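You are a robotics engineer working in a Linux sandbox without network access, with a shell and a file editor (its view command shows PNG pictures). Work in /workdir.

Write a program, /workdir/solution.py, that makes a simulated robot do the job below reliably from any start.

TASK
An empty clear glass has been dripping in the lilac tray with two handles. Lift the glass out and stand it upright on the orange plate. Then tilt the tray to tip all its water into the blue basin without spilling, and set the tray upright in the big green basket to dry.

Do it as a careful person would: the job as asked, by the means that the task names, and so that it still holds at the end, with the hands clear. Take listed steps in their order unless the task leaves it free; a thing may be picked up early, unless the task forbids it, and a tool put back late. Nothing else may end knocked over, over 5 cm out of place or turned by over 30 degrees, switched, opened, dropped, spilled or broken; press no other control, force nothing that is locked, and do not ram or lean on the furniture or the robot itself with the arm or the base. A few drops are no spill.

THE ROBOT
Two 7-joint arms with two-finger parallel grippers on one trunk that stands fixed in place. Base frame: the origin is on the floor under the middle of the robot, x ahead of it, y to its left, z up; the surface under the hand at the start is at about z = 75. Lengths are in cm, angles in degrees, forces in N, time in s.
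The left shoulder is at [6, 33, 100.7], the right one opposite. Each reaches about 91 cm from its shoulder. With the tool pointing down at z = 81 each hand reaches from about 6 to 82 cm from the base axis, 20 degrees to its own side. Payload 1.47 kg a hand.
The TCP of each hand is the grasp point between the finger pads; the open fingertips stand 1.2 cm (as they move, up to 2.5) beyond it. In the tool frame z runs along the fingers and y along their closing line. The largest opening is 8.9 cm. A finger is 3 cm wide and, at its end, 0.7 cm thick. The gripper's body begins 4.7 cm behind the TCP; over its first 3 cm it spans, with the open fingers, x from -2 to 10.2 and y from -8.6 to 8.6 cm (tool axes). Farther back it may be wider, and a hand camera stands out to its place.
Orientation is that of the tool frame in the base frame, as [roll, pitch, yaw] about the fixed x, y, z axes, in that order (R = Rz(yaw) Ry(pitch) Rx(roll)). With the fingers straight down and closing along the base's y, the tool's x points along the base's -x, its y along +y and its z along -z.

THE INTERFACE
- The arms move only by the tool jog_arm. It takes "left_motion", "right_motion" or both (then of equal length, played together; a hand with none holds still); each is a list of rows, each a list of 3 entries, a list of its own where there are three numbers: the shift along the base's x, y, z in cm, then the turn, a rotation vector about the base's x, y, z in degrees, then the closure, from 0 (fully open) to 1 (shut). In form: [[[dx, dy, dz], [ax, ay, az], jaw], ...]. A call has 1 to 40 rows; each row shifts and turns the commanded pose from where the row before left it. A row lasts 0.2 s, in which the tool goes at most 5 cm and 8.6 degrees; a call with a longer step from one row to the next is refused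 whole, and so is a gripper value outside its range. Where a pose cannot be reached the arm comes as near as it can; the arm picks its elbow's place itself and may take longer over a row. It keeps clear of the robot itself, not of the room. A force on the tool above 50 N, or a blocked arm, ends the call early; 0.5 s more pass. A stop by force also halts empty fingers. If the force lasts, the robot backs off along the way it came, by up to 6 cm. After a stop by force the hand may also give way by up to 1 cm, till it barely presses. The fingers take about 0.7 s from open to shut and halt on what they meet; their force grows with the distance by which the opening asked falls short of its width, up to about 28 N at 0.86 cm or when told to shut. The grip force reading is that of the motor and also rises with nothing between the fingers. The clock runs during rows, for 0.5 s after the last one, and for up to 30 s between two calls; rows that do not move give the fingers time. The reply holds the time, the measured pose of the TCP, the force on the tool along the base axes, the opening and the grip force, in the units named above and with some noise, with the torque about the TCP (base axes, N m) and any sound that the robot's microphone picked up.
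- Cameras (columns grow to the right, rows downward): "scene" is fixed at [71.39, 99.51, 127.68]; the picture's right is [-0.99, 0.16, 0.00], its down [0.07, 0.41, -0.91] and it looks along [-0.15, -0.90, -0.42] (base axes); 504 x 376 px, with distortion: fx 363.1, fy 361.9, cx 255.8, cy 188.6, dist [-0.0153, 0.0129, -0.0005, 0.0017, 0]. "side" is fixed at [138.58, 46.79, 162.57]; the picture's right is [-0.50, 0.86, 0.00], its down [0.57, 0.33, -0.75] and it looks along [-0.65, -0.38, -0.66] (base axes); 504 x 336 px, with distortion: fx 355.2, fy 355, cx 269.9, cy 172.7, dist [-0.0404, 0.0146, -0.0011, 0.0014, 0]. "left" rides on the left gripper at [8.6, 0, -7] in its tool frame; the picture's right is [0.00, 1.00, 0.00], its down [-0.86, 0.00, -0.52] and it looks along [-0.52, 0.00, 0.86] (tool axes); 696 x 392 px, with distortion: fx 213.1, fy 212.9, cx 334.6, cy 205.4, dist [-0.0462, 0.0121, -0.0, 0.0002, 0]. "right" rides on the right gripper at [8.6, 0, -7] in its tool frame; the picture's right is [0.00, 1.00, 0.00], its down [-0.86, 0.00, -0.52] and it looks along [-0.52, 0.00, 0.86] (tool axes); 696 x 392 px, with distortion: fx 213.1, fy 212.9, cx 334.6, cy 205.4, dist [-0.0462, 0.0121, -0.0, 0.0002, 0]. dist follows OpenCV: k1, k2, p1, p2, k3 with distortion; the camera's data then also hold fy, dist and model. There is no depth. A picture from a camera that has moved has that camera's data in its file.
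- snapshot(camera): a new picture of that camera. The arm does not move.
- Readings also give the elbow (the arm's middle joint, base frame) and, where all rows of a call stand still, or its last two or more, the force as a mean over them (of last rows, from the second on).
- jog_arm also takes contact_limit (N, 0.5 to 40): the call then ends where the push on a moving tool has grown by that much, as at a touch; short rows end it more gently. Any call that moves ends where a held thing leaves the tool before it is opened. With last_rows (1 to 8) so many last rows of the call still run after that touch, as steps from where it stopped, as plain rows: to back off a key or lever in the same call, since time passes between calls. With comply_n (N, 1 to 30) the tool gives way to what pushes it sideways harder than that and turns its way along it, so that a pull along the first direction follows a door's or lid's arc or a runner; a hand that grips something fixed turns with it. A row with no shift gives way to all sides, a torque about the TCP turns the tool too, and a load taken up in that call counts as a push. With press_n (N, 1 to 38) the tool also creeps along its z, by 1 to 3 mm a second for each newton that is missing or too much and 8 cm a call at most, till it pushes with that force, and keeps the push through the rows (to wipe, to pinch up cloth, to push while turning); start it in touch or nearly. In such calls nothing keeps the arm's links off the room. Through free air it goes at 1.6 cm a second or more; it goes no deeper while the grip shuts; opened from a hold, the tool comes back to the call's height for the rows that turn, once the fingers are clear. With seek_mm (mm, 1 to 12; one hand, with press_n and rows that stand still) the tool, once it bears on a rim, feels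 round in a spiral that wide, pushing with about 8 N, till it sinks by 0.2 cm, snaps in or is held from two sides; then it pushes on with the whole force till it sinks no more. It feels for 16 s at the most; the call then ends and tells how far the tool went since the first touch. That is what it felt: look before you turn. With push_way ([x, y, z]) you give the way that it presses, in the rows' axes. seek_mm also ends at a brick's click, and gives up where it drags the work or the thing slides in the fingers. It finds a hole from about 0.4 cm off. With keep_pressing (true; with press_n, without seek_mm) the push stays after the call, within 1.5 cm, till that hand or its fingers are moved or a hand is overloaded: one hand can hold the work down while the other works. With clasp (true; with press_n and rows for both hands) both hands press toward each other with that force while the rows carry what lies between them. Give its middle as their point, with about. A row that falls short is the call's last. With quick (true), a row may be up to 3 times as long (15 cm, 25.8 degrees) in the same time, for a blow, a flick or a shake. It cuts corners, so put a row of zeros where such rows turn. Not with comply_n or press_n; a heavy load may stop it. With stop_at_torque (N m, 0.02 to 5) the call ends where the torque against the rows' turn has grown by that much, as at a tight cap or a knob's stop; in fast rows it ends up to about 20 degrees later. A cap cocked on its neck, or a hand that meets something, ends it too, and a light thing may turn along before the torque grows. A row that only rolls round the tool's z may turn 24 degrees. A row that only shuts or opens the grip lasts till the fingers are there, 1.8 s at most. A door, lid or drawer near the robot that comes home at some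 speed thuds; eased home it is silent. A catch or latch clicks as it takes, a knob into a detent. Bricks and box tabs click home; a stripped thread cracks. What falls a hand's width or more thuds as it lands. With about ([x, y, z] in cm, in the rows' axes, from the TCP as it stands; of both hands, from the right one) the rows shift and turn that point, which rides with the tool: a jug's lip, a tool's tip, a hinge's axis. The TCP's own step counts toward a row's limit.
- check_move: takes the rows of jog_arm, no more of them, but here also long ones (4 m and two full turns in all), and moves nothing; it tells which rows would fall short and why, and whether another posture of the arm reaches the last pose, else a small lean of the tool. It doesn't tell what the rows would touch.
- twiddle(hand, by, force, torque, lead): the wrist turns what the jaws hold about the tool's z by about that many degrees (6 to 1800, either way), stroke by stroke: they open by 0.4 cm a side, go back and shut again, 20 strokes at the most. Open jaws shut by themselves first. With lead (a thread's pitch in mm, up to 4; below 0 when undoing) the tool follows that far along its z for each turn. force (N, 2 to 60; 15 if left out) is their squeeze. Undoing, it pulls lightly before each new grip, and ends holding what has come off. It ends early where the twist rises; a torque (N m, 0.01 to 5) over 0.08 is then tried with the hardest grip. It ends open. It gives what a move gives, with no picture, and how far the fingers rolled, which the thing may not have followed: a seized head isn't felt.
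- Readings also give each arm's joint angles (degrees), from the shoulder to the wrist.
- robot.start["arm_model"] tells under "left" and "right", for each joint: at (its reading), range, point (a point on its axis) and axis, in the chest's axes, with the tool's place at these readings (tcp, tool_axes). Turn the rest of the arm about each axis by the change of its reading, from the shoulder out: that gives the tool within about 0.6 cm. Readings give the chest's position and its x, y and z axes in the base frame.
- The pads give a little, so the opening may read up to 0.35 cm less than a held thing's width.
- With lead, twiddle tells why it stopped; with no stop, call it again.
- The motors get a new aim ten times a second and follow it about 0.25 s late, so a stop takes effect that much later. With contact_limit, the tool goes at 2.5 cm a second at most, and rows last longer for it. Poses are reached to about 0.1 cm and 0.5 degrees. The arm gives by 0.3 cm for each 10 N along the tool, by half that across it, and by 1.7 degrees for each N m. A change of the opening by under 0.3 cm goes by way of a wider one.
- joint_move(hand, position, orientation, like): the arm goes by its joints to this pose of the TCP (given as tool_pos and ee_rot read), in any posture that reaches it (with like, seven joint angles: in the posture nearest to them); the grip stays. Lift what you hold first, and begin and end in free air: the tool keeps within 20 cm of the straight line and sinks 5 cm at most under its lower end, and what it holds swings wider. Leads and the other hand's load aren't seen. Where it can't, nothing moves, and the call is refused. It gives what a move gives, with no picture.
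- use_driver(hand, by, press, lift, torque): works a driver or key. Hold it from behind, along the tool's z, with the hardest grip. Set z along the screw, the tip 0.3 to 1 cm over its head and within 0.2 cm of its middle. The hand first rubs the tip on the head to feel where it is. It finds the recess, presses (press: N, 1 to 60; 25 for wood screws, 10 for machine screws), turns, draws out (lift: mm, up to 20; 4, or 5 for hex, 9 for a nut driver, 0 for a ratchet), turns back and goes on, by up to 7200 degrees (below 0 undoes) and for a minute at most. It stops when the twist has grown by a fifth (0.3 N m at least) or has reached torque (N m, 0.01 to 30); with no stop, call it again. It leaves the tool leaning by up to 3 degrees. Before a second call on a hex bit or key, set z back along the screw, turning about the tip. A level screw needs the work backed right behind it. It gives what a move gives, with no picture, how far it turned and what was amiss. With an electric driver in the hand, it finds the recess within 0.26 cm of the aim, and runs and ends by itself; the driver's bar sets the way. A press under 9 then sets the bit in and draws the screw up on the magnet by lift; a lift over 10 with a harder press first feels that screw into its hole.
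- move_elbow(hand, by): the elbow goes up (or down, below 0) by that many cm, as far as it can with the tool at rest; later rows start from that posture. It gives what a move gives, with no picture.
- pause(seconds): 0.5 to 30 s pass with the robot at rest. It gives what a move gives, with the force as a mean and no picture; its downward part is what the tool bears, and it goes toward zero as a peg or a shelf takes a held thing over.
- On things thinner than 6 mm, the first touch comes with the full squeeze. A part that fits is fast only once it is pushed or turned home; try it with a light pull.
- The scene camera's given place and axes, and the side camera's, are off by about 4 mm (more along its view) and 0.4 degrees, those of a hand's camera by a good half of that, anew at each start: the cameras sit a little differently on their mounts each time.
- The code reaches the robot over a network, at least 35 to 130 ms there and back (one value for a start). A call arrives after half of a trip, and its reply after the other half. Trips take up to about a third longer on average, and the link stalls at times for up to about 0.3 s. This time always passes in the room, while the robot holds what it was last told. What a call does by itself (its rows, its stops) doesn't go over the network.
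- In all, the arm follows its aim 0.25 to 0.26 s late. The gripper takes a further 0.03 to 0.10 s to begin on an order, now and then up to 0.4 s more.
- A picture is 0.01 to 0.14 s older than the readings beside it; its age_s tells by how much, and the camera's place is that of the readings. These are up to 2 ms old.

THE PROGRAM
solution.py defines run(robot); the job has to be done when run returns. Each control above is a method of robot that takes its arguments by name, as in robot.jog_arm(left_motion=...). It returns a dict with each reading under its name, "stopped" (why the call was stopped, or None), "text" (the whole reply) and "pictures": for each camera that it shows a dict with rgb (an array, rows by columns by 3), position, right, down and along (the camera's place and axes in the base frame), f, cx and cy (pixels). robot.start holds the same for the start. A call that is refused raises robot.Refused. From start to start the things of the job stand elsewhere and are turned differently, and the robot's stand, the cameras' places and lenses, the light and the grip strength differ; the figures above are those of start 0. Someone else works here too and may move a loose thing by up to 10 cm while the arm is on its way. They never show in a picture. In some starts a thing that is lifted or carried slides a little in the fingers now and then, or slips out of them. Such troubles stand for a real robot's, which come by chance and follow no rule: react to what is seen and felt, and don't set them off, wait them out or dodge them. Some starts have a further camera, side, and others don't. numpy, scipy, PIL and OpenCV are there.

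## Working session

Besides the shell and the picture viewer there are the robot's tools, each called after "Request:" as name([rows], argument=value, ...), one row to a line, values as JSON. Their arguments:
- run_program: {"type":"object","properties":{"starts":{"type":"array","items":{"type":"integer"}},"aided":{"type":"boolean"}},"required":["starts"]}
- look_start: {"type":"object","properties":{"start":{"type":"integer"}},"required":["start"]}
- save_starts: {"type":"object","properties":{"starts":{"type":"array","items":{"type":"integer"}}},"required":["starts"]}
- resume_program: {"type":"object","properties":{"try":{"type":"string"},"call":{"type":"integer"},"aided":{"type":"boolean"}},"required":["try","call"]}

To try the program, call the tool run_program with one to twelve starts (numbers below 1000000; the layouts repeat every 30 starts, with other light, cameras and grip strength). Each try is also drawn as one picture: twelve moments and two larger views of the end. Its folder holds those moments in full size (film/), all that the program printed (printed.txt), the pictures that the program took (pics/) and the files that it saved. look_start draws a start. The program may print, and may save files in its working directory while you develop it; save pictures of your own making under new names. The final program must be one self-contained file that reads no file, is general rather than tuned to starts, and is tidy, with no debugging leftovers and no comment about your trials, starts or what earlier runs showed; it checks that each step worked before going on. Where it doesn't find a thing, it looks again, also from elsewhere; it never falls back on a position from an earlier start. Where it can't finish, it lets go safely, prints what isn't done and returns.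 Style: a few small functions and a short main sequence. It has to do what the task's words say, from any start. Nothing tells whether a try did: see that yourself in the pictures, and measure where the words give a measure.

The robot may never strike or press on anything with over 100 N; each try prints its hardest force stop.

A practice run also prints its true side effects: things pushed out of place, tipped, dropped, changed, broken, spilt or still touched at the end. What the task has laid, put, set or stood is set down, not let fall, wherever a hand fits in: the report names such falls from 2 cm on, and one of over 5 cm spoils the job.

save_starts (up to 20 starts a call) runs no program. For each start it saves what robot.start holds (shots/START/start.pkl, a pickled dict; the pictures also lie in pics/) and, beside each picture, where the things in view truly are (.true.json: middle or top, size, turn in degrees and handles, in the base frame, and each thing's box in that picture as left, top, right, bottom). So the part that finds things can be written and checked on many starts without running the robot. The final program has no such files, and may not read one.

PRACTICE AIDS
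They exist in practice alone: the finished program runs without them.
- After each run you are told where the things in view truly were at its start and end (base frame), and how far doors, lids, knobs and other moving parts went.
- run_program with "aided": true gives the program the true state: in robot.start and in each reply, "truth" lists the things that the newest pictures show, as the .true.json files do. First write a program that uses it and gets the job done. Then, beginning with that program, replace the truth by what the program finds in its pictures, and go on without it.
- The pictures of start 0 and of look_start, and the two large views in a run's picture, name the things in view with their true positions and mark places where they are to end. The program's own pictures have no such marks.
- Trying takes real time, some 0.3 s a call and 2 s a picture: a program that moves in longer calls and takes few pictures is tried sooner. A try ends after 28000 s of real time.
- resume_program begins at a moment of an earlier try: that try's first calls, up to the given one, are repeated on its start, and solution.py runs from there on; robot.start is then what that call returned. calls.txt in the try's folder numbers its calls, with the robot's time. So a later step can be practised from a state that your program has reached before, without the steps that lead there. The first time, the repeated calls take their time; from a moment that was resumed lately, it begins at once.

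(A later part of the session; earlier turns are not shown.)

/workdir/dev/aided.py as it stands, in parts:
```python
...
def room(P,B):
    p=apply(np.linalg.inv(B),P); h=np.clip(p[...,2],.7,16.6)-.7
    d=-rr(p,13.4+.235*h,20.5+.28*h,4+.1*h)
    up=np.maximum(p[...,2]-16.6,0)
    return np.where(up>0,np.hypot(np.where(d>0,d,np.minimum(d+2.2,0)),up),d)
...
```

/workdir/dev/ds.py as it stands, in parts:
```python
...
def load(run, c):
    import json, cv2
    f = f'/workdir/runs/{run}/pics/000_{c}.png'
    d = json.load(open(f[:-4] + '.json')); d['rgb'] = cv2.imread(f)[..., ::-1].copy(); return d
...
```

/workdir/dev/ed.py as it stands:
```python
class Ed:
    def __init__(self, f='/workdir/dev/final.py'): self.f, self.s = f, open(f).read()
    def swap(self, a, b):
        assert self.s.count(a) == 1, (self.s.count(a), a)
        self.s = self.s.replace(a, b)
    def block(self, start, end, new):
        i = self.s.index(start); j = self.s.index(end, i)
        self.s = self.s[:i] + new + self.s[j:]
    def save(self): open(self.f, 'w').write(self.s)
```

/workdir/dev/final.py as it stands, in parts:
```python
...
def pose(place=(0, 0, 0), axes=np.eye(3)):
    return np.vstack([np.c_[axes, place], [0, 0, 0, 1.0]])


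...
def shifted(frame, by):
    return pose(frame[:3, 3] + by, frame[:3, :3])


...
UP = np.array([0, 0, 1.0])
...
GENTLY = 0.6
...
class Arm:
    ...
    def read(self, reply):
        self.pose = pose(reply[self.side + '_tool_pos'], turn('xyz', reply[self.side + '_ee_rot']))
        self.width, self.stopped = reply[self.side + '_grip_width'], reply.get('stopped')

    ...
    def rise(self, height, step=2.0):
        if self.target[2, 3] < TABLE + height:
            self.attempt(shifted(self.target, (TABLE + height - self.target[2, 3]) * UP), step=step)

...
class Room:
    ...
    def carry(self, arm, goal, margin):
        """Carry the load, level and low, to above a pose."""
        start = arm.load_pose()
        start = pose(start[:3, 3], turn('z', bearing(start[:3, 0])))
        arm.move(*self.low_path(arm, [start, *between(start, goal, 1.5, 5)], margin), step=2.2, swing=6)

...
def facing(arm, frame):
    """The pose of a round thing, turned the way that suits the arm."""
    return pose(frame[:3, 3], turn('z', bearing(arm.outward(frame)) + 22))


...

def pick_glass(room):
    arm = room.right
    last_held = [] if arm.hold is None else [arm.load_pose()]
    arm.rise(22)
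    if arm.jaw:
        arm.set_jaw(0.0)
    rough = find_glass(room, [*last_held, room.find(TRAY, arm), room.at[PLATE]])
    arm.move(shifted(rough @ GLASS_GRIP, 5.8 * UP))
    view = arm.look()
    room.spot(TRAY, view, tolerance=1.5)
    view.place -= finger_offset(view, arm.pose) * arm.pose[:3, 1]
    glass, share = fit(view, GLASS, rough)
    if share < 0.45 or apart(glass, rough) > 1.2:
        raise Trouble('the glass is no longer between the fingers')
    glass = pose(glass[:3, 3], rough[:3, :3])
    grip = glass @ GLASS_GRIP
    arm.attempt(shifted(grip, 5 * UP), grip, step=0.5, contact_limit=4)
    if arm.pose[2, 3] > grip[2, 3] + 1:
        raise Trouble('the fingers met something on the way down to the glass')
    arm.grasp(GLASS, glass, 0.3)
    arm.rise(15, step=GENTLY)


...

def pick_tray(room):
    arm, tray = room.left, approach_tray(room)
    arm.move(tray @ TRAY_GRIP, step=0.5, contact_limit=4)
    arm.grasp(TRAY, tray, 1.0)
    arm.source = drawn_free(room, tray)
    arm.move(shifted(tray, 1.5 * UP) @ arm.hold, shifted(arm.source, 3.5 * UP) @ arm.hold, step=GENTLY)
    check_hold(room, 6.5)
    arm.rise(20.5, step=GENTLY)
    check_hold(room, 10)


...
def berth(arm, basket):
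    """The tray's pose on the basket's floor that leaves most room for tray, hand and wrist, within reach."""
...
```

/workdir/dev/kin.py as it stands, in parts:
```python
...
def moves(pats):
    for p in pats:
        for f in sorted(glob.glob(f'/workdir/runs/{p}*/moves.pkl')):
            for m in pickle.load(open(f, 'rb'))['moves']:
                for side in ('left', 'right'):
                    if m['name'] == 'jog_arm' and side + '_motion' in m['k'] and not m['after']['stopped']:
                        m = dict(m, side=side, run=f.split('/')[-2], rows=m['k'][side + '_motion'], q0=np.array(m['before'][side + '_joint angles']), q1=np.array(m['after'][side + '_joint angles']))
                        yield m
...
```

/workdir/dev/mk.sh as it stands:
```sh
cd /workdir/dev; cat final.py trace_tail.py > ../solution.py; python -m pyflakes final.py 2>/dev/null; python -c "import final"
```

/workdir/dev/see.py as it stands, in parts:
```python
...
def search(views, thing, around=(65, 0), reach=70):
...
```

```bash
cd /workdir/dev; bash mk.sh; cat > summ.py <<'E'
# per-run digest: time, postures, fit shares, stops and sounds
import sys, glob, re, pickle, numpy as np
for d in sorted(sum([glob.glob(f'/workdir/runs/{p}_start*') for p in sys.argv[1:]], []), key=lambda d: int(d.split('start')[1])):
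    L = open(d + '/trace.txt').read().split('\n')
    q = lambda pat, i=-1: ([re.search(r'q (\[.*?\])', l).group(1).replace(' ', '') for l in L if re.search(pat, l) and ' q [' in l] or ['-'])[i]
    n = lambda pat: ','.join(re.search(r' n (\S+)', l).group(1)[2:] or '0' for l in L if l.startswith('FIT') and re.search(pat, l))
    odd = [re.sub(r'.* q \[.*?\] ', '', l)[:25].strip() + '@' + l.split()[2].split('/')[-1] for l in L if ' q [' in l and re.sub(r'.* q \[.*?\]', '', l).strip() and 'lower_onto' not in l]
    print(d.split('/')[-1], '| svy', n(r'survey'), 'gl', n(r' glass n'), 'near', n(r' l .*approach_tray/reach_for'), 'held', n('check_hold'), 'bsn', n('empty_tray/reach_for basin'), 'tip', n('empty_tray/held_tray'), 'end', n(r'stands_in_basket tray'), *odd[:3])
E
python summ.py 017 | cut -c1-250
```

```text
017_start30 | svy 82,68,88,41,85 gl 00,77,00 near 48,43 held 42,53,48,51,44 bsn 31 tip 53 end 78
017_start36 | svy 00,64,77,73,86 gl 00,76,00 near 59,65 held 48,48,47,48,46 bsn 46 tip 48 end 82
017_start37 | svy 83,81,70,59,88 gl 00,80,00 near 65,67 held 56,56,47,47,57 bsn 34 tip 58 end 85
017_start42 | svy 90,48,87,67,90 gl 00,76,00 near 49,50 held 53,53,26,35,51,43 bsn 32 tip 56 end 58
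017_start44 | svy 87,52,73,65,55 gl 00,79,00 near 54,42 held 49,51,52,52,49 bsn 35 tip 61 end 54
017_start47 | svy 00,53,79,72,87 gl 00,78,00 near 60,57 held 45,48,48,46,45 bsn 47 tip 54 end 69
017_start49 | svy 00,72,45,51,90 gl 00,82,94 near 62,59 held 47,47,47,47,48 bsn 51 tip 57 end 68
017_start56 | svy 91,66,66,68,90 gl 00,81,88 near 69,62 held 56,57,48,47,50 bsn 35 tip 68 end 73
017_start57 | svy 98,64,55,57,86 gl 00,82,00 near 59,62 held 44,47,47,47,44 bsn 33 tip 67 end 66
017_start58 | svy 84,57,57,51,87 gl 00,79,00 near 57,55 held 45,52,49,52,47 bsn 38 tip 53 end 68 stopped in row 16 (left h@set_in_basket
017_start59 | svy 79,79,79,79,78 gl  near  held  bsn  tip  end  left hand out of reach,@survey left hand out of reach,@survey left hand out of reach,@survey
017_start60 | svy 82,61,88,38,38,86,85 gl 00,75,00 near 72,62 held 44,47,47,47,47 bsn 35 tip 53 end 81
```

Request:
run_program(starts=[59,61,62,63,64,65,66,67,68,69,70,71], aided=true)

```text
start 59: the program ran to its end; ended at 125 s after 60 calls; force stops 0; side effects: none; picture: runs/018_start59/film.png
truly, at the start (base frame, cm): tumbler middle [60.0, 7.0, 80.0], turned -90.0 degrees; deep plate middle [72.4, -25.0, 76.5], turned 64.0 degrees; deep tray middle [60.0, 7.0, 78.1], turned 0.0 degrees; rinsing basin middle [48.5, 44.9, 80.3], turned -50.0 degrees; basket top [90.0, 30.0, 75.7], turned 0.0 degrees; enamel mug middle [45.0, -26.5, 79.0], turned -90.0 degrees
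truly, at the end (base frame, cm): tumbler middle [72.2, -25.0, 80.0], turned -120.0 degrees; deep plate middle [72.4, -25.0, 76.5], turned 64.0 degrees; deep tray middle [88.7, 30.9, 78.8], turned 74.0 degrees; rinsing basin middle [48.5, 44.9, 80.3], turned -50.0 degrees; basket top [90.0, 30.0, 75.7], turned 0.0 degrees; dish basket middle [90.0, 30.0, 83.3], turned 0.0 degrees; enamel mug middle [45.0, -26.5, 79.0], turned -90.0 degrees
Done: the glass stands on the plate and the emptied tray in the basket.

start 61: the program ran to its end; ended at 137 s after 73 calls; force stops 0; side effects: spilled 18 ml or g; something was spilt; picture: runs/018_start61/film.png
truly, at the start (base frame, cm): tumbler middle [60.0, -3.0, 80.0], turned -90.0 degrees; deep plate middle [64.9, -34.7, 76.5], turned 168.0 degrees; deep tray middle [60.0, -3.0, 78.1], turned 0.0 degrees; rinsing basin middle [49.3, 35.2, 80.3], turned 48.0 degrees; basket top [90.0, 20.0, 75.7], turned 0.0 degrees
truly, at the end (base frame, cm): tumbler middle [64.3, -34.6, 80.0], turned -118.0 degrees; deep plate middle [64.9, -34.7, 76.5], turned 168.0 degrees; deep tray middle [89.8, 28.0, 78.8], turned 69.0 degrees; rinsing basin middle [49.3, 35.2, 80.3], turned 48.0 degrees; basket top [90.0, 20.0, 75.7], turned 0.0 degrees; dish basket middle [90.0, 20.0, 83.3], turned 0.0 degrees; enamel mug middle [45.0, -36.5, 79.0], turned -90.0 degrees
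Trying again: the tray slipped out of the fingers.
Done: the glass stands on the plate and the emptied tray in the basket.

start 62: the program ran to its end; ended at 125 s after 60 calls; force stops 0; side effects: none; picture: runs/018_start62/film.png
truly, at the start (base frame, cm): tumbler middle [55.0, 2.0, 80.0], turned -90.0 degrees; deep plate middle [70.8, -37.4, 76.5], turned -90.0 degrees; deep tray middle [55.0, 2.0, 78.1], turned 0.0 degrees; rinsing basin middle [41.2, 40.8, 80.3], turned -157.0 degrees; basket top [85.0, 25.0, 75.7], turned 0.0 degrees; enamel mug middle [40.0, -31.5, 79.0], turned -90.0 degrees
truly, at the end (base frame, cm): tumbler middle [70.6, -37.6, 80.0], turned -129.0 degrees; deep plate middle [70.8, -37.4, 76.5], turned -90.0 degrees; deep tray middle [84.8, 25.7, 78.8], turned 75.0 degrees; rinsing basin middle [41.2, 40.8, 80.3], turned -157.0 degrees; basket top [85.0, 25.0, 75.7], turned 0.0 degrees; dish basket middle [85.0, 25.0, 83.3], turned 0.0 degrees; enamel mug middle [40.0, -31.5, 79.0], turned -90.0 degrees
Done: the glass stands on the plate and the emptied tray in the basket.

start 63: the program ran to its end; ended at 120 s after 60 calls; force stops 0; side effects: none; picture: runs/018_start63/film.png
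truly, at the start (base frame, cm): tumbler middle [55.0, 7.0, 80.0], turned -90.0 degrees; deep plate middle [63.0, -33.3, 76.5], turned 101.0 degrees; deep tray middle [55.0, 7.0, 78.1], turned 0.0 degrees; rinsing basin middle [41.0, 45.1, 80.3], turned 157.0 degrees; basket top [85.0, 30.0, 75.7], turned 0.0 degrees; enamel mug middle [40.0, -26.5, 79.0], turned -90.0 degrees
truly, at the end (base frame, cm): tumbler middle [62.7, -33.2, 80.0], turned -130.0 degrees; deep plate middle [63.0, -33.3, 76.5], turned 101.0 degrees; deep tray middle [83.7, 30.0, 78.8], turned 77.0 degrees; rinsing basin middle [41.0, 45.1, 80.3], turned 157.0 degrees; basket top [85.0, 30.0, 75.7], turned 0.0 degrees; dish basket middle [85.0, 30.0, 83.3], turned 0.0 degrees; enamel mug middle [40.0, -26.5, 79.0], turned -90.0 degrees
Done: the glass stands on the plate and the emptied tray in the basket.

start 64: the program ran to its end; ended at 120 s after 60 calls; force stops 0; side effects: none; picture: runs/018_start64/film.png
truly, at the start (base frame, cm): tumbler middle [55.0, -3.0, 80.0], turned -90.0 degrees; deep plate middle [65.2, -37.0, 76.5], turned 81.0 degrees; deep tray middle [55.0, -3.0, 78.1], turned 0.0 degrees; rinsing basin middle [43.5, 35.8, 80.3], turned 53.0 degrees; basket top [87.7, 37.5, 75.7], turned 180.0 degrees
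truly, at the end (base frame, cm): tumbler middle [65.0, -37.0, 80.0], turned -125.0 degrees; deep plate middle [65.2, -37.0, 76.5], turned 81.0 degrees; deep tray middle [87.8, 38.4, 78.8], turned 70.0 degrees; rinsing basin middle [43.5, 35.8, 80.3], turned 53.0 degrees; basket top [87.7, 37.5, 75.7], turned 180.0 degrees; dish basket middle [87.7, 37.5, 83.3], turned 180.0 degrees; enamel mug middle [40.0, -36.5, 79.0], turned -90.0 degrees
Done: the glass stands on the plate and the emptied tray in the basket.

start 65: the program ran to its end; ended at 105 s after 56 calls; force stops 0; side effects: none; picture: runs/018_start65/film.png
truly, at the start (base frame, cm): tumbler middle [55.0, -3.0, 80.0], turned -90.0 degrees; deep plate middle [63.7, -35.5, 76.5], turned 166.0 degrees; deep tray middle [55.0, -3.0, 78.1], turned 0.0 degrees; rinsing basin middle [39.1, 31.3, 80.3], turned -89.0 degrees; basket top [85.0, 20.0, 75.7], turned 0.0 degrees
truly, at the end (base frame, cm): tumbler middle [63.6, -35.7, 80.0], turned -128.0 degrees; deep plate middle [63.7, -35.5, 76.5], turned 166.0 degrees; deep tray middle [83.7, 20.1, 78.8], turned 67.0 degrees; rinsing basin middle [39.1, 31.3, 80.3], turned -89.0 degrees; basket top [85.0, 20.0, 75.7], turned 0.0 degrees; dish basket middle [85.0, 20.0, 83.3], turned 0.0 degrees; enamel mug middle [40.0, -36.5, 79.0], turned -90.0 degrees
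Trying again: the tray slipped out of the fingers.
Done: the glass stands on the plate and the emptied tray in the basket.

start 66: the program ran to its end; ended at 122 s after 60 calls; force stops 0; side effects: none; picture: runs/018_start66/film.png
truly, at the start (base frame, cm): tumbler middle [55.0, -3.0, 80.0], turned -90.0 degrees; deep plate middle [57.3, -39.9, 76.5], turned -179.0 degrees; deep tray middle [55.0, -3.0, 78.1], turned 0.0 degrees; rinsing basin middle [40.5, 30.9, 80.3], turned -107.0 degrees; basket top [88.1, 35.8, 75.7], turned 92.0 degrees; enamel mug middle [40.0, -36.5, 79.0], turned -90.0 degrees
truly, at the end (base frame, cm): tumbler middle [57.1, -40.0, 80.0], turned -129.0 degrees; deep plate middle [57.3, -39.9, 76.5], turned -179.0 degrees; deep tray middle [95.0, 36.0, 78.8], turned 15.0 degrees; rinsing basin middle [40.5, 30.9, 80.3], turned -107.0 degrees; basket top [88.1, 35.8, 75.7], turned 92.0 degrees; dish basket middle [88.1, 35.8, 83.3], turned 92.0 degrees; enamel mug middle [40.0, -36.5, 79.0], turned -90.0 degrees
Done: the glass stands on the plate and the emptied tray in the basket.

start 67: the program ran to its end; ended at 103 s after 71 calls; force stops 0; side effects: spilled 22 ml or g; spare plate was pushed out of place; something was spilt; picture: runs/018_start67/film.png
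truly, at the start (base frame, cm): tumbler middle [55.0, -3.0, 80.0], turned -90.0 degrees; deep plate middle [66.7, -34.4, 76.5], turned -35.0 degrees; deep tray middle [55.0, -3.0, 78.1], turned 0.0 degrees; rinsing basin middle [43.6, 39.6, 80.3], turned 81.0 degrees; basket top [85.0, 20.0, 75.7], turned 0.0 degrees; enamel mug middle [40.0, -36.5, 79.0], turned -90.0 degrees
truly, at the end (base frame, cm): tumbler middle [54.7, -3.4, 79.6], turned -94.0 degrees; deep plate middle [70.9, -45.6, 76.5], turned -37.0 degrees; deep tray middle [65.4, -23.1, 78.1], turned -25.0 degrees; rinsing basin middle [43.6, 39.6, 80.3], turned 81.0 degrees; basket top [85.0, 20.0, 75.7], turned 0.0 degrees; dish basket middle [85.0, 20.0, 83.3], turned 0.0 degrees
Trying again: the plate was not found.
Trying again: the plate was not found.
Trying again: the plate was not found.
Trying again: the plate was not found.
Gave up because the plate was not found. Not done: standing the glass on the plate; emptying the tray into the basin; setting the tray in the basket.

start 68: the program ran to its end; ended at 122 s after 60 calls; force stops 0; side effects: none; picture: runs/018_start68/film.png
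truly, at the start (base frame, cm): tumbler middle [55.0, -3.0, 80.0], turned -90.0 degrees; deep plate middle [63.2, -43.4, 76.5], turned 99.0 degrees; deep tray middle [55.0, -3.0, 78.1], turned 0.0 degrees; rinsing basin middle [42.6, 33.8, 80.3], turned 123.0 degrees; basket top [92.4, 23.4, 75.7], turned 7.0 degrees
truly, at the end (base frame, cm): tumbler middle [63.1, -43.3, 80.0], turned -132.0 degrees; deep plate middle [63.2, -43.4, 76.5], turned 99.0 degrees; deep tray middle [91.9, 32.0, 78.8], turned 70.0 degrees; rinsing basin middle [42.6, 33.8, 80.3], turned 123.0 degrees; basket top [92.4, 23.4, 75.7], turned 7.0 degrees; dish basket middle [92.4, 23.4, 83.3], turned 7.0 degrees; enamel mug middle [40.0, -36.5, 79.0], turned -90.0 degrees
Done: the glass stands on the plate and the emptied tray in the basket.

start 69: the program ran to its end; ended at 118 s after 60 calls; force stops 0; side effects: none; picture: runs/018_start69/film.png
truly, at the start (base frame, cm): tumbler middle [55.0, 2.0, 80.0], turned -90.0 degrees; deep plate middle [63.9, -30.0, 76.5], turned -47.0 degrees; deep tray middle [55.0, 2.0, 78.1], turned 0.0 degrees; rinsing basin middle [50.1, 35.4, 80.3], turned -177.0 degrees; basket top [85.0, 25.0, 75.7], turned 0.0 degrees
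truly, at the end (base frame, cm): tumbler middle [63.7, -30.2, 80.0], turned -123.0 degrees; deep plate middle [63.9, -30.0, 76.5], turned -47.0 degrees; deep tray middle [84.1, 25.7, 78.8], turned 77.0 degrees; rinsing basin middle [50.1, 35.4, 80.3], turned -177.0 degrees; basket top [85.0, 25.0, 75.7], turned 0.0 degrees; dish basket middle [85.0, 25.0, 83.3], turned 0.0 degrees; enamel mug middle [40.0, -31.5, 79.0], turned -90.0 degrees
Done: the glass stands on the plate and the emptied tray in the basket.

start 70: the program ran to its end; ended at 123 s after 60 calls; force stops 0; side effects: none; picture: runs/018_start70/film.png
truly, at the start (base frame, cm): tumbler middle [60.0, 7.0, 80.0], turned -90.0 degrees; deep plate middle [70.7, -34.9, 76.5], turned 101.0 degrees; deep tray middle [60.0, 7.0, 78.1], turned 0.0 degrees; rinsing basin middle [51.2, 44.5, 80.3], turned -3.0 degrees; basket top [90.0, 30.0, 75.7], turned 0.0 degrees; enamel mug middle [45.0, -26.5, 79.0], turned -90.0 degrees
truly, at the end (base frame, cm): tumbler middle [70.6, -35.4, 80.0], turned -132.0 degrees; deep plate middle [70.7, -34.9, 76.5], turned 101.0 degrees; deep tray middle [89.5, 31.6, 78.8], turned 76.0 degrees; rinsing basin middle [51.2, 44.5, 80.3], turned -3.0 degrees; basket top [90.0, 30.0, 75.7], turned 0.0 degrees; dish basket middle [90.0, 30.0, 83.3], turned 0.0 degrees; enamel mug middle [45.0, -26.5, 79.0], turned -90.0 degrees
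Done: the glass stands on the plate and the emptied tray in the basket.

start 71: the program ran to its end; ended at 122 s after 76 calls; force stops 0; side effects: spare plate was pushed out of place; picture: runs/018_start71/film.png
truly, at the start (base frame, cm): tumbler middle [55.0, -3.0, 80.0], turned -90.0 degrees; deep plate middle [66.3, -31.7, 76.5], turned 15.0 degrees; deep tray middle [55.0, -3.0, 78.1], turned 0.0 degrees; rinsing basin middle [43.4, 33.6, 80.3], turned 150.0 degrees; basket top [85.0, 20.0, 75.7], turned 0.0 degrees; enamel mug middle [40.0, -36.5, 79.0], turned -90.0 degrees
truly, at the end (base frame, cm): tumbler middle [54.7, -3.3, 79.6], turned -98.0 degrees; deep plate middle [68.9, -77.4, 76.5], turned 31.0 degrees; deep tray middle [67.5, -51.1, 78.1], turned -33.0 degrees; rinsing basin middle [43.4, 33.6, 80.3], turned 150.0 degrees; basket top [85.0, 20.0, 75.7], turned 0.0 degrees; dish basket middle [85.0, 20.0, 83.3], turned 0.0 degrees
Trying again: the plate was not found.
Trying again: the plate was not found.
Trying again: the plate was not found.
Trying again: the plate was not found.
Gave up because the plate was not found. Not done: standing the glass on the plate; emptying the tray into the basin; setting the tray in the basket.
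```

```bash
cd /workdir; for s in 67 71; do echo == $s; grep -v FIT runs/018_start$s/trace.txt | cut -c1-200 | sed 's/stand_glass/g/; s/pick_glass/p/' | head -16; grep FIT runs/018_start$s/trace.txt | cut -c1-150 | head -12; done; echo == 61; grep -E "pick_tray" runs/018_start61/trace.txt | cut -c1-220 | sed 's/empty_tray/e/; s/pick_tray/p/; s/ q \[[^]]*\]//' | sed -n '3,9p;/FIT.*held/p' | head -12
```

```text
== 67
  2.4 l survey/to_lookout/move_by_joints 0 [ 44.96  36.01 113.96] F [-0.1, -0.2, -1.1] w 8.87 q [34, -39, -43, 124, 12, 69, -68] 
  5.4 r survey/to_lookout/move_by_joints 0 [ 49.96 -29.99 116.  ] F [-0.2, -0.1, 1.0] w 8.88 q [-9, -32, 7, 128, 17, 51, -24] 
 10.3 l survey/reach_for 9 [ 68.42  22.87 113.75] F [0.1, 0.1, 0.4] w 8.87 q [19, 1, -9, 108, -16, 27, 21] 
 14.7 r g/p/find_glass 9 [51.81 -7.56 95.86] F [-0.6, -0.3, 0.0] w 8.88 q [7, 0, 20, 125, 14, 39, -37] 
 16.2 r g/p 3 [55.8  -2.47 88.12] F [0.3, 0.1, 0.1] w 8.88 q [12, 18, 19, 117, 5, 28, -29] 
 20.0 r g/p 12 [55.56 -2.22 82.19] F [-0.2, -0.3, -0.4] w 8.88 q [13, 24, 18, 119, 3, 19, -28] 
 21.0 r g/p/grasp/set_jaw 1 [55.57 -2.2  82.18] F [-0.4, 1.1, -0.3] w 7.87 q [13, 24, 18, 119, 3, 19, -28] 
 24.2 r g/p/rise 13 [55.51 -2.12 90.02] F [0.0, -0.4, -2.8] w 7.94 q [12, 16, 20, 117, 6, 30, -28] 
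 30.1 r g/reach_for/carry 26 [ 67.6  -34.02  86.64] F [0.4, -1.0, -0.6] w 7.94 q [-8, 23, 6, 110, 12, 29, -33] 
 33.6 l g/reach_for/find/to_lookout/move_by_joints 0 [ 44.96  35.99 114.02] F [0.5, -0.6, -0.6] w 8.87 q [34, -39, -43, 124, 12, 69, -68] 
 36.2 l g/reach_for/find/to_lookout/move_by_joints 0 [ 67.99  27.96 113.99] F [0.2, 0.1, 0.3] w 8.87 q [-31, -2, 36, 111, -6, 26, 10] 
 38.3 l g/reach_for/find/to_lookout/move_by_joints 0 [ 54.99  11.97 117.99] F [-0.3, -0.9, -0.2] w 8.87 q [6, -13, 11, 109, 19, 52, -29] 
 40.7 l g/reach_for/find/to_lookout/move_by_joints 0 [ 44.98  36.   113.95] F [0.1, 0.9, -0.7] w 8.87 q [34, -39, -43, 124, 11, 69, -68] 
 42.1 r g/reach_for/carry 4 [ 67.56 -33.95  86.6 ] F [0.8, -0.2, -1.2] w 7.94 q [-8, 23, 6, 110, 12, 28, -33] 
 43.7 l g/reach_for/find/to_lookout/move_by_joints 0 [ 45.01  35.99 113.97] F [-0.4, 0.1, 0.1] w 8.87 q [34, -39, -43, 124, 11, 69, -68] 
 46.5 l g/reach_for/find/to_lookout/move_by_joints 0 [ 68.07  27.96 114.02] F [-0.8, -0.5, 0.7] w 8.87 q [-30, -2, 35, 111, -7, 26, 10] 
FIT 0 r survey/find plate n 1.00 [ 66.93 -34.26  75.  ] yaw 0 tilt 0.0 err [0.23 0.14] tilt 0
FIT 1 l survey/find tray n 0.57 [55.41 -2.74 75.  ] yaw 2 tilt 0.0 err [0.41 0.26 0.  ] tilt 0
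FIT 2 l survey/find basin n 0.70 [43.79 39.98 75.  ] yaw -0 tilt 0.0 err [0.19 0.38] tilt 0
FIT 3 l survey/find basket n 0.62 [85.31 20.41 75.  ] yaw -0 tilt 0.0 err [0.31 0.41] tilt None
FIT 4 l survey/reach_for basket n 0.87 [84.92 20.24 75.  ] yaw -0 tilt 0.0 err [-0.08  0.24] tilt None
FIT 5 r stand_glass/pick_glass/find tray n 0.82 [55.11 -2.89 75.  ] yaw 1 tilt 0.0 err [0.11 0.11 0.  ] tilt 0
FIT 6 r stand_glass/pick_glass/find_glass glass n 1.00 [55.16 -2.99 75.  ] yaw -0 tilt 0.0 err [0.16 0.01] tilt 0
FIT 7 r stand_glass/pick_glass tray n 0.52 [55.12 -2.99 75.  ] yaw 1 tilt 0.0 err [0.12 0.01 0.  ] tilt 0
FIT 7 r stand_glass/pick_glass glass n 0.71 [55.18 -2.73 75.  ] yaw 56 tilt 0.0 err [0.18 0.27] tilt 0
FIT 8 r stand_glass/reach_for plate n 0.00 [ 71.05 -44.8   75.  ] yaw 0 tilt 0.0 err [ 0.55 -0.1 ] tilt 18
FIT 9 r stand_glass/reach_for/find plate n 0.01 [ 71.05 -44.81  75.  ] yaw 0 tilt 0.0 err [ 0.55 -0.11] tilt 18
FIT 10 l stand_glass/reach_for/find plate n 0.00 [ 14. -51.  75.] yaw -0 tilt 0.0 err [-56.5  -6.3] tilt 18
== 71
  2.3 l survey/to_lookout/move_by_joints 0 [ 45.04  36.04 114.01] F [-0.5, 0.0, -0.1] w 8.88 q [34, -39, -43, 124, 12, 69, -68] 
  5.5 r survey/to_lookout/move_by_joints 0 [ 49.98 -29.95 116.  ] F [-0.5, 1.1, 0.0] w 8.88 q [-9, -32, 7, 128, 17, 51, -24] 
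 10.9 l survey/reach_for 9 [ 68.84  22.54 113.94] F [-0.3, 0.0, 0.5] w 8.88 q [20, 2, -10, 107, -16, 28, 21] 
 15.4 r g/p/find_glass 9 [51.29 -7.55 95.99] F [0.1, 0.3, -0.7] w 8.88 q [7, -1, 20, 126, 15, 39, -37] 
 17.8 r g/p 3 [55.28 -2.62 88.15] F [-0.1, 1.1, -0.1] w 8.88 q [11, 17, 20, 118, 5, 28, -29] 
 21.8 r g/p 12 [55.44 -2.52 82.32] F [0.6, 0.0, 0.3] w 8.88 q [12, 24, 18, 120, 3, 20, -28] 
 22.8 r g/p/grasp/set_jaw 1 [55.41 -2.5  82.31] F [-0.3, 1.1, 0.0] w 7.95 q [12, 24, 18, 120, 3, 20, -28] 
 26.1 r g/p/rise 13 [55.37 -2.47 90.14] F [-0.6, -0.9, -2.8] w 7.97 q [11, 15, 20, 117, 6, 31, -28] 
 32.3 r g/reach_for/carry 24 [ 66.59 -31.45  86.64] F [-0.5, -0.1, -1.8] w 7.97 q [-7, 22, 7, 113, 11, 28, -33] 
 35.9 r g/reach_for/carry 12 [ 70.52 -46.48  86.67] F [0.2, 0.0, -2.8] w 7.97 q [-15, 31, 2, 98, 12, 33, -33] 
 39.5 r g/reach_for/carry 12 [ 71.84 -62.17  86.73] F [0.1, 0.4, -3.2] w 7.97 q [-24, 42, -2, 79, 14, 41, -32] 
 43.1 l g/reach_for/find/to_lookout/move_by_joints 0 [ 45.01  36.   114.01] F [-0.7, 0.3, 0.6] w 8.88 q [34, -39, -43, 124, 11, 69, -68] 
 46.0 l g/reach_for/find/to_lookout/move_by_joints 0 [ 68.01  28.   114.  ] F [1.2, -0.6, 0.4] w 8.88 q [-30, -2, 34, 110, -6, 26, 9] 
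 48.1 l g/reach_for/find/to_lookout/move_by_joints 0 [ 54.98  12.01 118.03] F [-0.7, 0.0, 0.3] w 8.88 q [7, -13, 11, 109, 19, 52, -29] 
 50.4 l g/reach_for/find/to_lookout/move_by_joints 0 [ 44.95  35.99 113.95] F [-0.5, 0.2, 0.5] w 8.88 q [34, -39, -43, 124, 12, 69, -69] 
 51.9 r g/reach_for/carry 4 [ 71.8  -62.14  86.77] F [0.2, 0.4, -3.0] w 7.97 q [-24, 43, -2, 78, 14, 42, -32] 
FIT 0 r survey/find plate n 1.00 [ 65.93 -31.79  75.  ] yaw 0 tilt 0.0 err [-0.37 -0.09] tilt 0
FIT 1 l survey/find tray n 0.71 [55.68 -2.74 75.  ] yaw 0 tilt 0.0 err [ 0.68  0.26 -0.  ] tilt 0
FIT 2 l survey/find basin n 0.85 [44.07 33.75 75.  ] yaw 0 tilt 0.0 err [0.67 0.15] tilt 0
FIT 3 l survey/find basket n 0.65 [85.65 20.05 75.  ] yaw -0 tilt 0.0 err [0.65 0.05] tilt None
FIT 4 l survey/reach_for basket n 0.88 [85.2 20.7 75. ] yaw -0 tilt 0.0 err [0.2 0.7] tilt None
FIT 5 r stand_glass/pick_glass/find tray n 0.84 [54.75 -3.04 75.  ] yaw -0 tilt 0.0 err [-0.25 -0.04  0.  ] tilt 0
FIT 6 r stand_glass/pick_glass/find_glass glass n 1.00 [54.81 -3.26 75.  ] yaw 0 tilt 0.0 err [-0.19 -0.26] tilt 0
FIT 7 r stand_glass/pick_glass tray n 0.54 [54.79 -3.22 75.  ] yaw 0 tilt 0.0 err [-0.21 -0.22 -0.  ] tilt 0
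FIT 7 r stand_glass/pick_glass glass n 0.76 [55.   -3.02 75.  ] yaw 54 tilt 0.0 err [-0.   -0.02] tilt 0
FIT 8 r stand_glass/reach_for plate n 0.63 [ 69.87 -46.79  75.  ] yaw -0 tilt 0.0 err [-0.13 -0.29] tilt 0
FIT 9 r stand_glass/reach_for plate n 0.68 [ 71.2  -62.15  75.  ] yaw 1 tilt 0.0 err [-0.3  -0.25] tilt 0
FIT 10 r stand_glass/reach_for plate n -0.09 [ 73.71 -70.16  75.  ] yaw 0 tilt 0.0 err [4.81 7.24] tilt 0
== 61
 51.9 l e/p/approach_tray/reach_for 5 [48.06 -2.73 86.33] F [-0.1, 0.0, -0.4] w 4.45 
 56.2 l e/p 15 [50.32 -2.94 79.54] F [0.0, 0.6, 0.4] w 4.45 
 57.3 l e/p/grasp/set_jaw 1 [50.32 -2.94 79.52] F [-0.4, 0.8, -0.1] w 1.36 
 60.3 l e/p 12 [45.3  -2.96 82.91] F [0.6, 0.2, -1.5] w 1.36 
 65.3 l e/p/rise 21 [45.17 -2.97 94.91] F [-0.5, 0.1, -0.9] w 0.0 stopped in row 21 (left hand): the held thing left the tool; the commanded pose is now the
 66.7 l e/p/approach_tray/rise 4 [ 45.2   -2.88 101.94] F [-1.0, 0.4, -0.7] w 0.0 
 67.8 l e/p/approach_tray/set_jaw 1 [ 45.22  -2.93 101.97] F [-0.3, 0.1, 0.0] w 4.49 
FIT 16 l e/p/check_hold/held_tray tray n 0.47 [55.36 -2.94 78.21] yaw -90 tilt 0.9 err [0.21 0.05 0.11] tilt 2
FIT 21 l e/p/check_hold/held_tray tray n 0.47 [49.93 -5.19 78.59] yaw -73 tilt 0.4 err [0.25 0.1  0.09] tilt 1
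FIT 22 l e/p/check_hold/held_tray tray n 0.47 [50.08 -5.37 90.87] yaw -73 tilt 0.1 err [0.38 0.03 0.17] tilt 1
```

View /workdir/runs/018_start67/film.png

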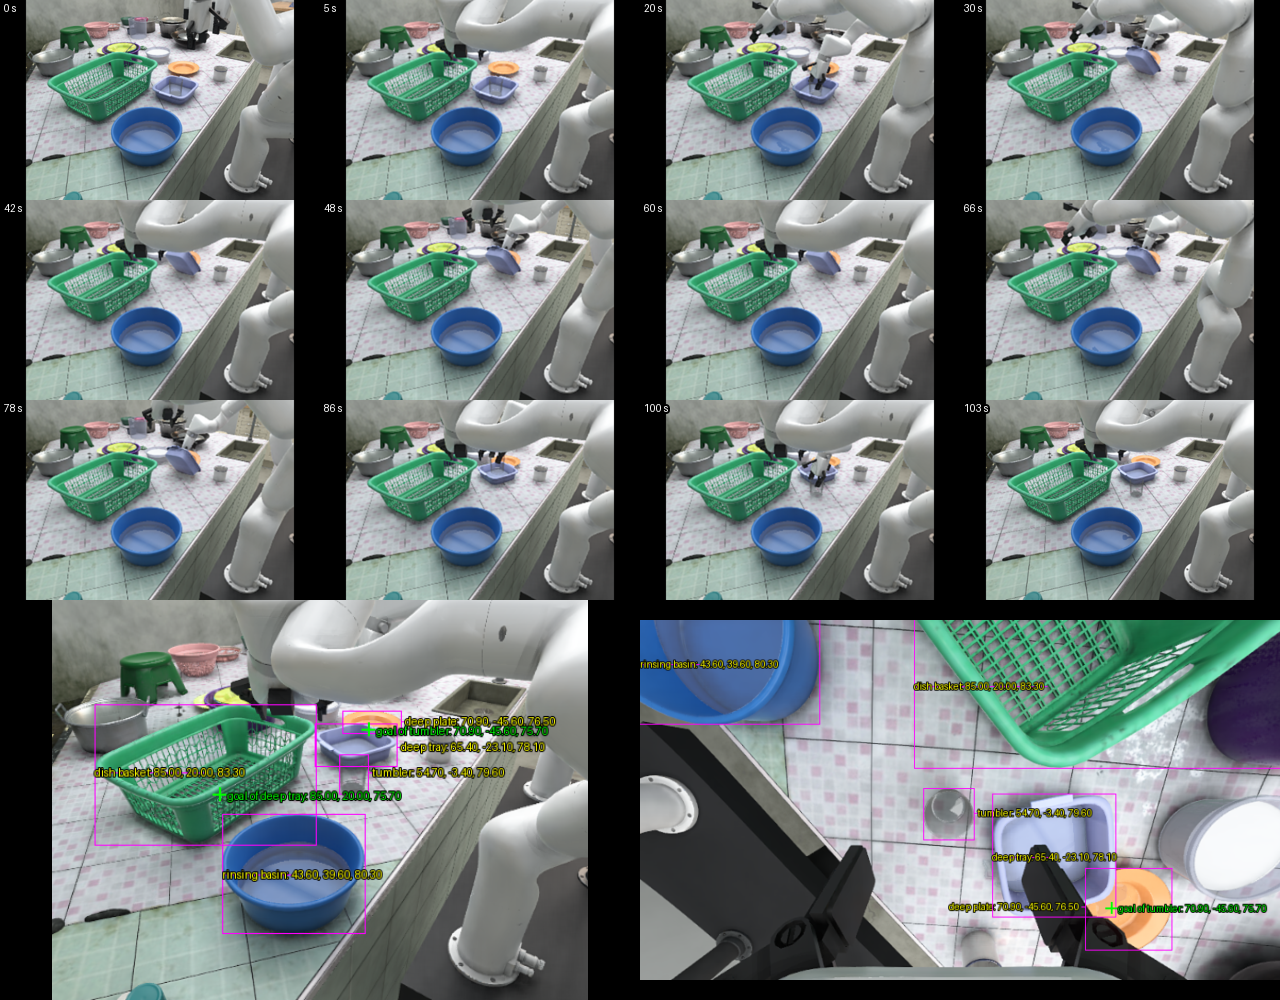

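```bash
cd /workdir; ls runs/018_start61/film | tr '\n' ' '; ls runs/015_start54/film | tr '\n' ' '; python - <<'E' | cut -c1-220
import pickle,glob,numpy as np
for f in sorted(glob.glob('/workdir/runs/01[678]*/log.pkl')):
    L=pickle.load(open(f,'rb')); M=pickle.load(open(f.replace('log','moves'),'rb'))['moves']
    w=[m['after']['right_grip_width'] for m in M if 'glass' in m['tag'] and 'right_motion' in m['k'] and m['after']['right_grip_width']<8.5][:3]
    for e in L:
        if e['tag']=='stand_glass/reach_for' or e['tag']=='stand_glass/reach_for/spot':
            t=e['truth'].get('tumbler')
            if t: print(f.split('/')[-2], w, 'grip height over middle %.1f'%(e['poses']['right'][2,3]-t['centre'][2]), 'tilt', t['tilt'], end=' || ' if len(f)%2 else '\n')
            break
E
```

```text
00_0s.png 01_11s.png 02_25s.png 03_31s.png 04_43s.png 05_56s.png 06_71s.png 07_86s.png 08_101s.png 09_109s.png 10_126s.png 11_137s.png 00_0s.png 01_5s.png 02_16s.png 03_22s.png 04_41s.png 05_46s.png 06_58s.png 07_63s.png 08_75s.png 09_80s.png 10_100s.png 11_105s.png 016_start35 [7.96, 7.9, 7.9] grip height over middle 2.1 tilt 0 || 016_start38 [7.92, 7.88, 7.88] grip height over middle 2.3 tilt 0 || 016_start40 [7.83, 7.83, 7.83] grip height over middle 2.2 tilt 0 || 016_start41 [7.
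```

```bash
cd /workdir; python - <<'E' | cut -c1-2500
import pickle,glob,numpy as np
for f in sorted(glob.glob('/workdir/runs/01[345678]*/log.pkl')):
    L=pickle.load(open(f,'rb'))
    for e in L:
        if e['tag']=='stand_glass/reach_for' or e['tag']=='stand_glass/reach_for/spot':
            t=e['truth'].get('tumbler')
            if t: print(f.split('/')[-2].replace('_start','/'), '%.1f/%s'%(e['poses']['right'][2,3]-t['centre'][2], t['tilt']), end='; ')
            break
E
cd dev; python - <<'E'
import pickle, numpy as np, cv2
ims=[]
for run in ('018_start71','018_start70'):
    L=pickle.load(open(f'/workdir/runs/{run}/log.pkl','rb'))
    ims.append([e for e in L if e['tag']=='stand_glass/reach_for'][0]['pic']['rgb'])
cv2.imwrite('v/m1.png', np.hstack(ims)[...,::-1])
E
```

```text
013/30 2.1/0; 013/31 2.4/2; 013/32 2.3/1; 013/33 2.0/0; 013/34 2.1/0; 013/35 2.3/2; 013/36 2.2/0; 013/37 2.2/0; 013/38 2.3/0; 013/39 2.4/0; 014/35 2.1/0; 014/38 2.4/0; 014/40 2.2/1; 014/41 2.3/0; 014/42 2.2/0; 014/43 2.2/0; 014/44 2.3/1; 014/45 2.0/0; 014/46 2.3/0; 014/47 2.2/1; 014/48 2.0/0; 014/49 2.1/0; 015/50 2.2/0; 015/51 2.4/1; 015/52 2.3/1; 015/53 2.1/2; 015/54 2.4/4; 015/55 2.3/0; 016/35 2.1/0; 016/38 2.3/0; 016/40 2.2/0; 016/41 2.2/0; 016/42 2.2/0; 016/54 2.2/0; 017/30 2.3/1; 017/36 2.1/0; 017/37 2.4/0; 017/42 2.2/0; 017/44 2.2/0; 017/47 2.2/0; 017/49 2.2/0; 017/56 2.2/1; 017/57 2.2/1; 017/58 2.1/0; 017/60 2.2/0; 018/59 2.1/0; 018/61 2.5/2; 018/62 2.2/0; 018/63 2.2/0; 018/64 2.2/0; 018/65 2.5/1; 018/66 2.3/0; 018/67 4.0/3; 018/68 2.3/0; 018/69 2.2/0; 018/70 2.3/1; 018/71 4.8/2; 
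```

View /workdir/dev/v/m1.png

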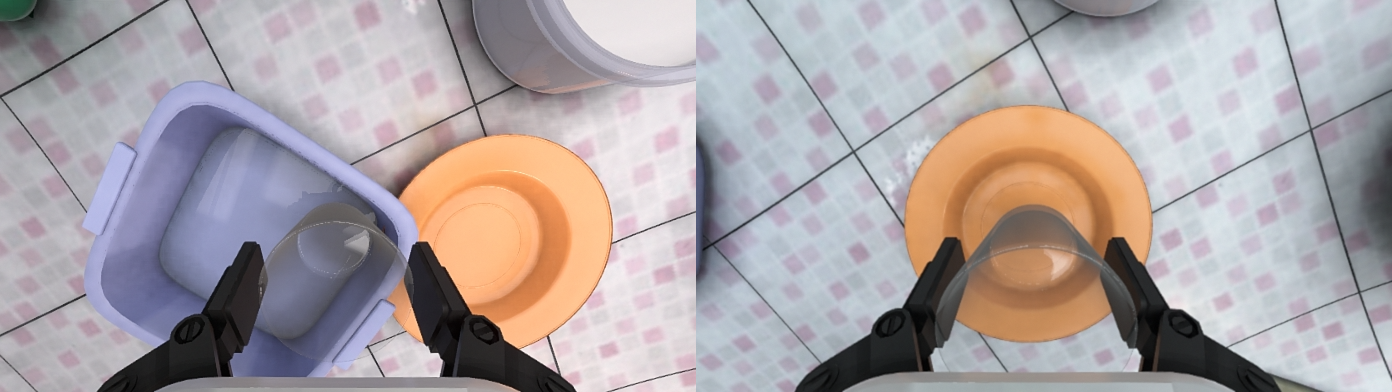

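```bash
cd /workdir; python - <<'E' | cut -c1-330
import pickle,glob,numpy as np
for f in sorted(glob.glob('/workdir/runs/01[45678]*/moves.pkl')):
    M=pickle.load(open(f,'rb'))['moves']
    for i,m in enumerate(M):
        for side in ('left','right'):
            if side+'_motion' in m['k'] and m['k'][side+'_motion'][0][2]>0.2 and 'set_jaw' not in m['tag']:
                j=m['k'][side+'_motion'][0][2]; lim=8.9*(1-j)+0.6
                if m['before'][side+'_grip_width']>lim and m['after'][side+'_grip_width']<lim:
                    extra=[l for l in m['after']['text'].split('\n') if not l.startswith(('t:','left_','right_','chest','left joints','right joints','stopped'))]
                    print(f.split('/')[-2], side, m['tag'][-25:], len(m['k'][side+'_motion']), 'z %.1f->%.1f'%(m['before'][side+'_tool_pos'][2],m['after'][side+'_tool_pos'][2]), (m['after']['stopped'] or '')[:20], extra)
E
```

```text
015_start54 right and_glass/reach_for/carry 35 z 82.1->89.6 stopped in row 7 (ri []
015_start54 left empty_tray/pick_tray/rise 6 z 83.0->93.3 stopped in row 6 (le []
017_start58 left stow_tray/set_in_basket 18 z 101.0->86.8 stopped in row 16 (l []
018_start61 left empty_tray/pick_tray/rise 21 z 82.9->94.9 stopped in row 21 (l []
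018_start65 left check_hold/put_back/carry 27 z 100.7->100.7 stopped in row 1 (le []
```

```bash
cd /workdir; for s in 018_start65 017_start58; do grep -E "stow" runs/$s/trace.txt | cut -c1-190 | sed 's/stow_tray/s/; s/set_in_basket/sib/; s/ q \[[^]]*\]//' | head -14; done; sed -n 22,34p runs/018_start61/calls.txt | cut -c1-120
```

```text
100.0 l s/sib/reach_for/carry 30 [ 77.83  10.53 100.73] F [0.2, -0.2, 0.1] w 1.22 
102.3 l s/sib/check_hold/put_back/carry 27 [ 77.83  10.56 100.71] F [0.2, 0.2, 0.3] w 0.01 stopped in row 1 (left hand): the held thing left
104.7 l s/stands_in_basket 5 [ 71.15  22.03 105.99] F [-0.1, 0.2, 0.4] w 0.01 
FIT 21 l s/sib/check_hold/held_tray tray n 0.48 [39.08 17.18 87.9 ] yaw 39 tilt 4.1 err [0.28 0.28 0.09] tilt 2
FIT 22 r s/sib/reach_for basket n 0.70 [85.1  19.93 75.  ] yaw -0 tilt 0.0 err [ 0.1  -0.07] tilt None
FIT 23 l s/sib/check_hold/held_tray tray n 0.13 [81.23 17.6  93.95] yaw -24 tilt 12.6 err [-2.09 -1.93 18.17] tilt 0
FIT 24 r s/sib/check_hold/held_tray tray n -0.16 [80.85 20.37 96.2 ] yaw -15 tilt 0.3 err [-2.87  0.26 20.5 ] tilt 0
FIT 25 l s/stands_in_basket basket n 0.68 [84.93 19.77 75.  ] yaw 2 tilt 0.0 err [-0.07 -0.23] tilt None
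FIT 25 l s/stands_in_basket tray n 0.68 [83.93 20.06 75.  ] yaw -24 tilt 0.0 err [ 0.23 -0.04 -0.7 ] tilt 0
 95.1 l s/sib/reach_for/carry 24 [ 83.32  26.51 100.79] F [-0.7, -1.2, -1.1] w 1.4 
 97.5 l s/sib 1 [ 83.32  26.51 100.97] F [-0.8, 0.9, -1.0] w 1.4 
104.3 l s/sib 18 [86.81 26.61 86.83] F [0.1, -0.7, -1.1] w 0.01 stopped in row 16 (left hand): the held thing left the tool; the commanded 
105.8 l s/stands_in_basket/rise 5 [86.84 26.78 91.79] F [0.0, 0.5, 0.0] w 0.01 
107.6 l s/stands_in_basket 6 [83.66 26.54 96.97] F [-0.1, 0.8, 0.2] w 0.01 
109.5 l s/stands_in_basket 7 [ 80.51  36.79 106.09] F [0.0, 0.3, -0.3] w 0.01 
FIT 21 l s/sib/check_hold/held_tray tray n 0.52 [55.77 34.79 88.95] yaw 64 tilt 3.5 err [0.18 0.77 0.55] tilt 2
FIT 22 r s/sib/reach_for basket n 0.60 [94.6  37.65 75.  ] yaw -17 tilt 0.0 err [-0.1  -0.45] tilt None
FIT 23 l s/sib/check_hold/held_tray tray n 0.47 [89.15 35.57 96.04] yaw -31 tilt 0.4 err [ 0.85 -0.25  0.44] tilt 3
FIT 24 l s/stands_in_basket basket n 0.86 [95.06 38.16 75.  ] yaw -17 tilt 0.0 err [0.46 0.06] tilt None
FIT 24 l s/stands_in_basket tray n 0.68 [94.07 34.85 75.  ] yaw -35 tilt 0.0 err [ 0.47 -0.05 -0.7 ] tilt 0
22 38.0 s jog_arm
23 39.3 s jog_arm
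24 39.4 s snapshot
25 39.6 s snapshot
26 41.5 s jog_arm
27 43.4 s joint_move
28 44.5 s jog_arm
29 44.5 s snapshot
30 45.2 s snapshot
31 49.6 s joint_move
32 49.7 s snapshot
33 51.9 s jog_arm
34 51.9 s snapshot
```

```bash
cd /workdir; sed -n 35,40p runs/018_start61/calls.txt | cut -c1-120; cp solution.py dev/solution_backup.py; cat > solution.py <<'E'
import numpy as np
def run(robot):
    for k in range(7):
        r = robot.jog_arm(left_motion=[[[0, 0, 0.6], [0, 0, 0], 1.0]] * 3)
        s = robot.snapshot(camera='right')
        t = [t for t in s.get('truth', []) if t['name'] == 'deep tray']
        print(r['t'], r['left_tool_pos'], r['left_ft_force'], r['left_moment'], r['left_grip_width'], (r['stopped'] or '')[:30], t and (t[0]['centre'], t[0]['tilt']))
E
```

```text
35 56.2 s jog_arm
36 57.3 s jog_arm
37 60.3 s jog_arm
38 60.4 s snapshot
39 65.3 s jog_arm
40 66.7 s jog_arm
```

Request:
resume_program(try="018_start61", call=38, aided=true)

```text
start 61: the program ran to its end; ended at 69 s after 14 calls; force stops 0; side effects: spilled 15 ml or g; lilac box was dropped, not set down; something was spilt; picture: runs/019_start61/film.png
truly, at the start (base frame, cm): tumbler middle [60.0, -3.0, 80.0], turned -90.0 degrees; deep plate middle [64.9, -34.7, 76.5], turned 168.0 degrees; deep tray middle [60.0, -3.0, 78.1], turned 0.0 degrees; rinsing basin middle [49.3, 35.2, 80.3], turned 48.0 degrees; basket top [90.0, 20.0, 75.7], turned 0.0 degrees
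truly, at the end (base frame, cm): tumbler middle [64.4, -34.5, 80.0], turned -118.0 degrees; deep plate middle [64.9, -34.7, 76.5], turned 168.0 degrees; deep tray middle [55.1, -3.5, 78.1], turned -7.0 degrees; rinsing basin middle [49.3, 35.2, 80.3], turned 48.0 degrees; basket top [90.0, 20.0, 75.7], turned 0.0 degrees; enamel mug middle [45.0, -36.5, 79.0], turned -90.0 degrees
61.5 [45.2, -3.01, 84.79] [1.0, -1.2, -2.8] [-0.01, 0.26, -0.01] 1.36  ([55.1, -3.0, 82.9], 2)
62.7 [45.27, -2.96, 86.64] [0.2, 0.3, -2.7] [-0.02, 0.2, 0.0] 1.36  ([55.2, -3.0, 84.8], 2)
64.0 [45.2, -3.0, 88.47] [-0.2, -0.1, -1.8] [0.01, 0.25, -0.01] 1.36  ([55.1, -3.0, 86.6], 2)
65.2 [45.29, -3.02, 90.22] [0.1, 0.9, -2.5] [0.01, 0.26, -0.03] 1.36  ([55.2, -3.1, 87.7], 4)
66.4 [45.36, -3.07, 92.07] [0.2, 0.3, 0.2] [0.01, 0.04, -0.02] 2.64  ([53.8, -3.3, 82.9], 26)
67.5 [45.21, -3.12, 92.89] [-0.3, -0.2, 0.2] [0.0, 0.0, -0.04] 0.0 stopped in row 3 (left hand):  ([55.1, -3.5, 78.1], 0)
68.9 [45.22, -3.09, 94.7] [0.1, -0.7, 0.2] [-0.03, 0.01, 0.01] 0.0  ([55.1, -3.5, 78.1], 0)
```

```bash
cd /workdir/dev; python - <<'E'
from ed import Ed
e = Ed()
e.swap("    arm.rise(15, step=GENTLY)\n", "    arm.rise(18, step=GENTLY)\n")
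e.swap("facing(arm, plate), 2.0), arm, 1.0)", "facing(arm, plate)), arm, 1.0)")
e.swap('''    def carry(self, arm, goal, margin):
        """Carry the load, level and low, to above a pose."""''', '''    def carry(self, arm, goal):
        """Carry the load level to above a pose, low but with room for it to slide in the fingers."""''')
e.swap("goal, 1.5, 5)], margin), step=2.2", "goal, 1.5, 5)], 4.8), step=2.2")
e.swap("shifted(arm.source, 16 * UP), 5)", "shifted(arm.source, 16 * UP))")
e.swap("8.5 * UP), 5)", "8 * UP))")
e.swap('''shifted(berth(arm, basket), above), 4.5),
                            room.right, 1.8)''', '''shifted(berth(arm, basket), above)), room.right, 1.8)''')
e.swap("arm.rise(20.5, step", "arm.rise(19.5, step")
e.save()
E
bash mk.sh; awk 'length>120' final.py
```

```text
(no output)
```

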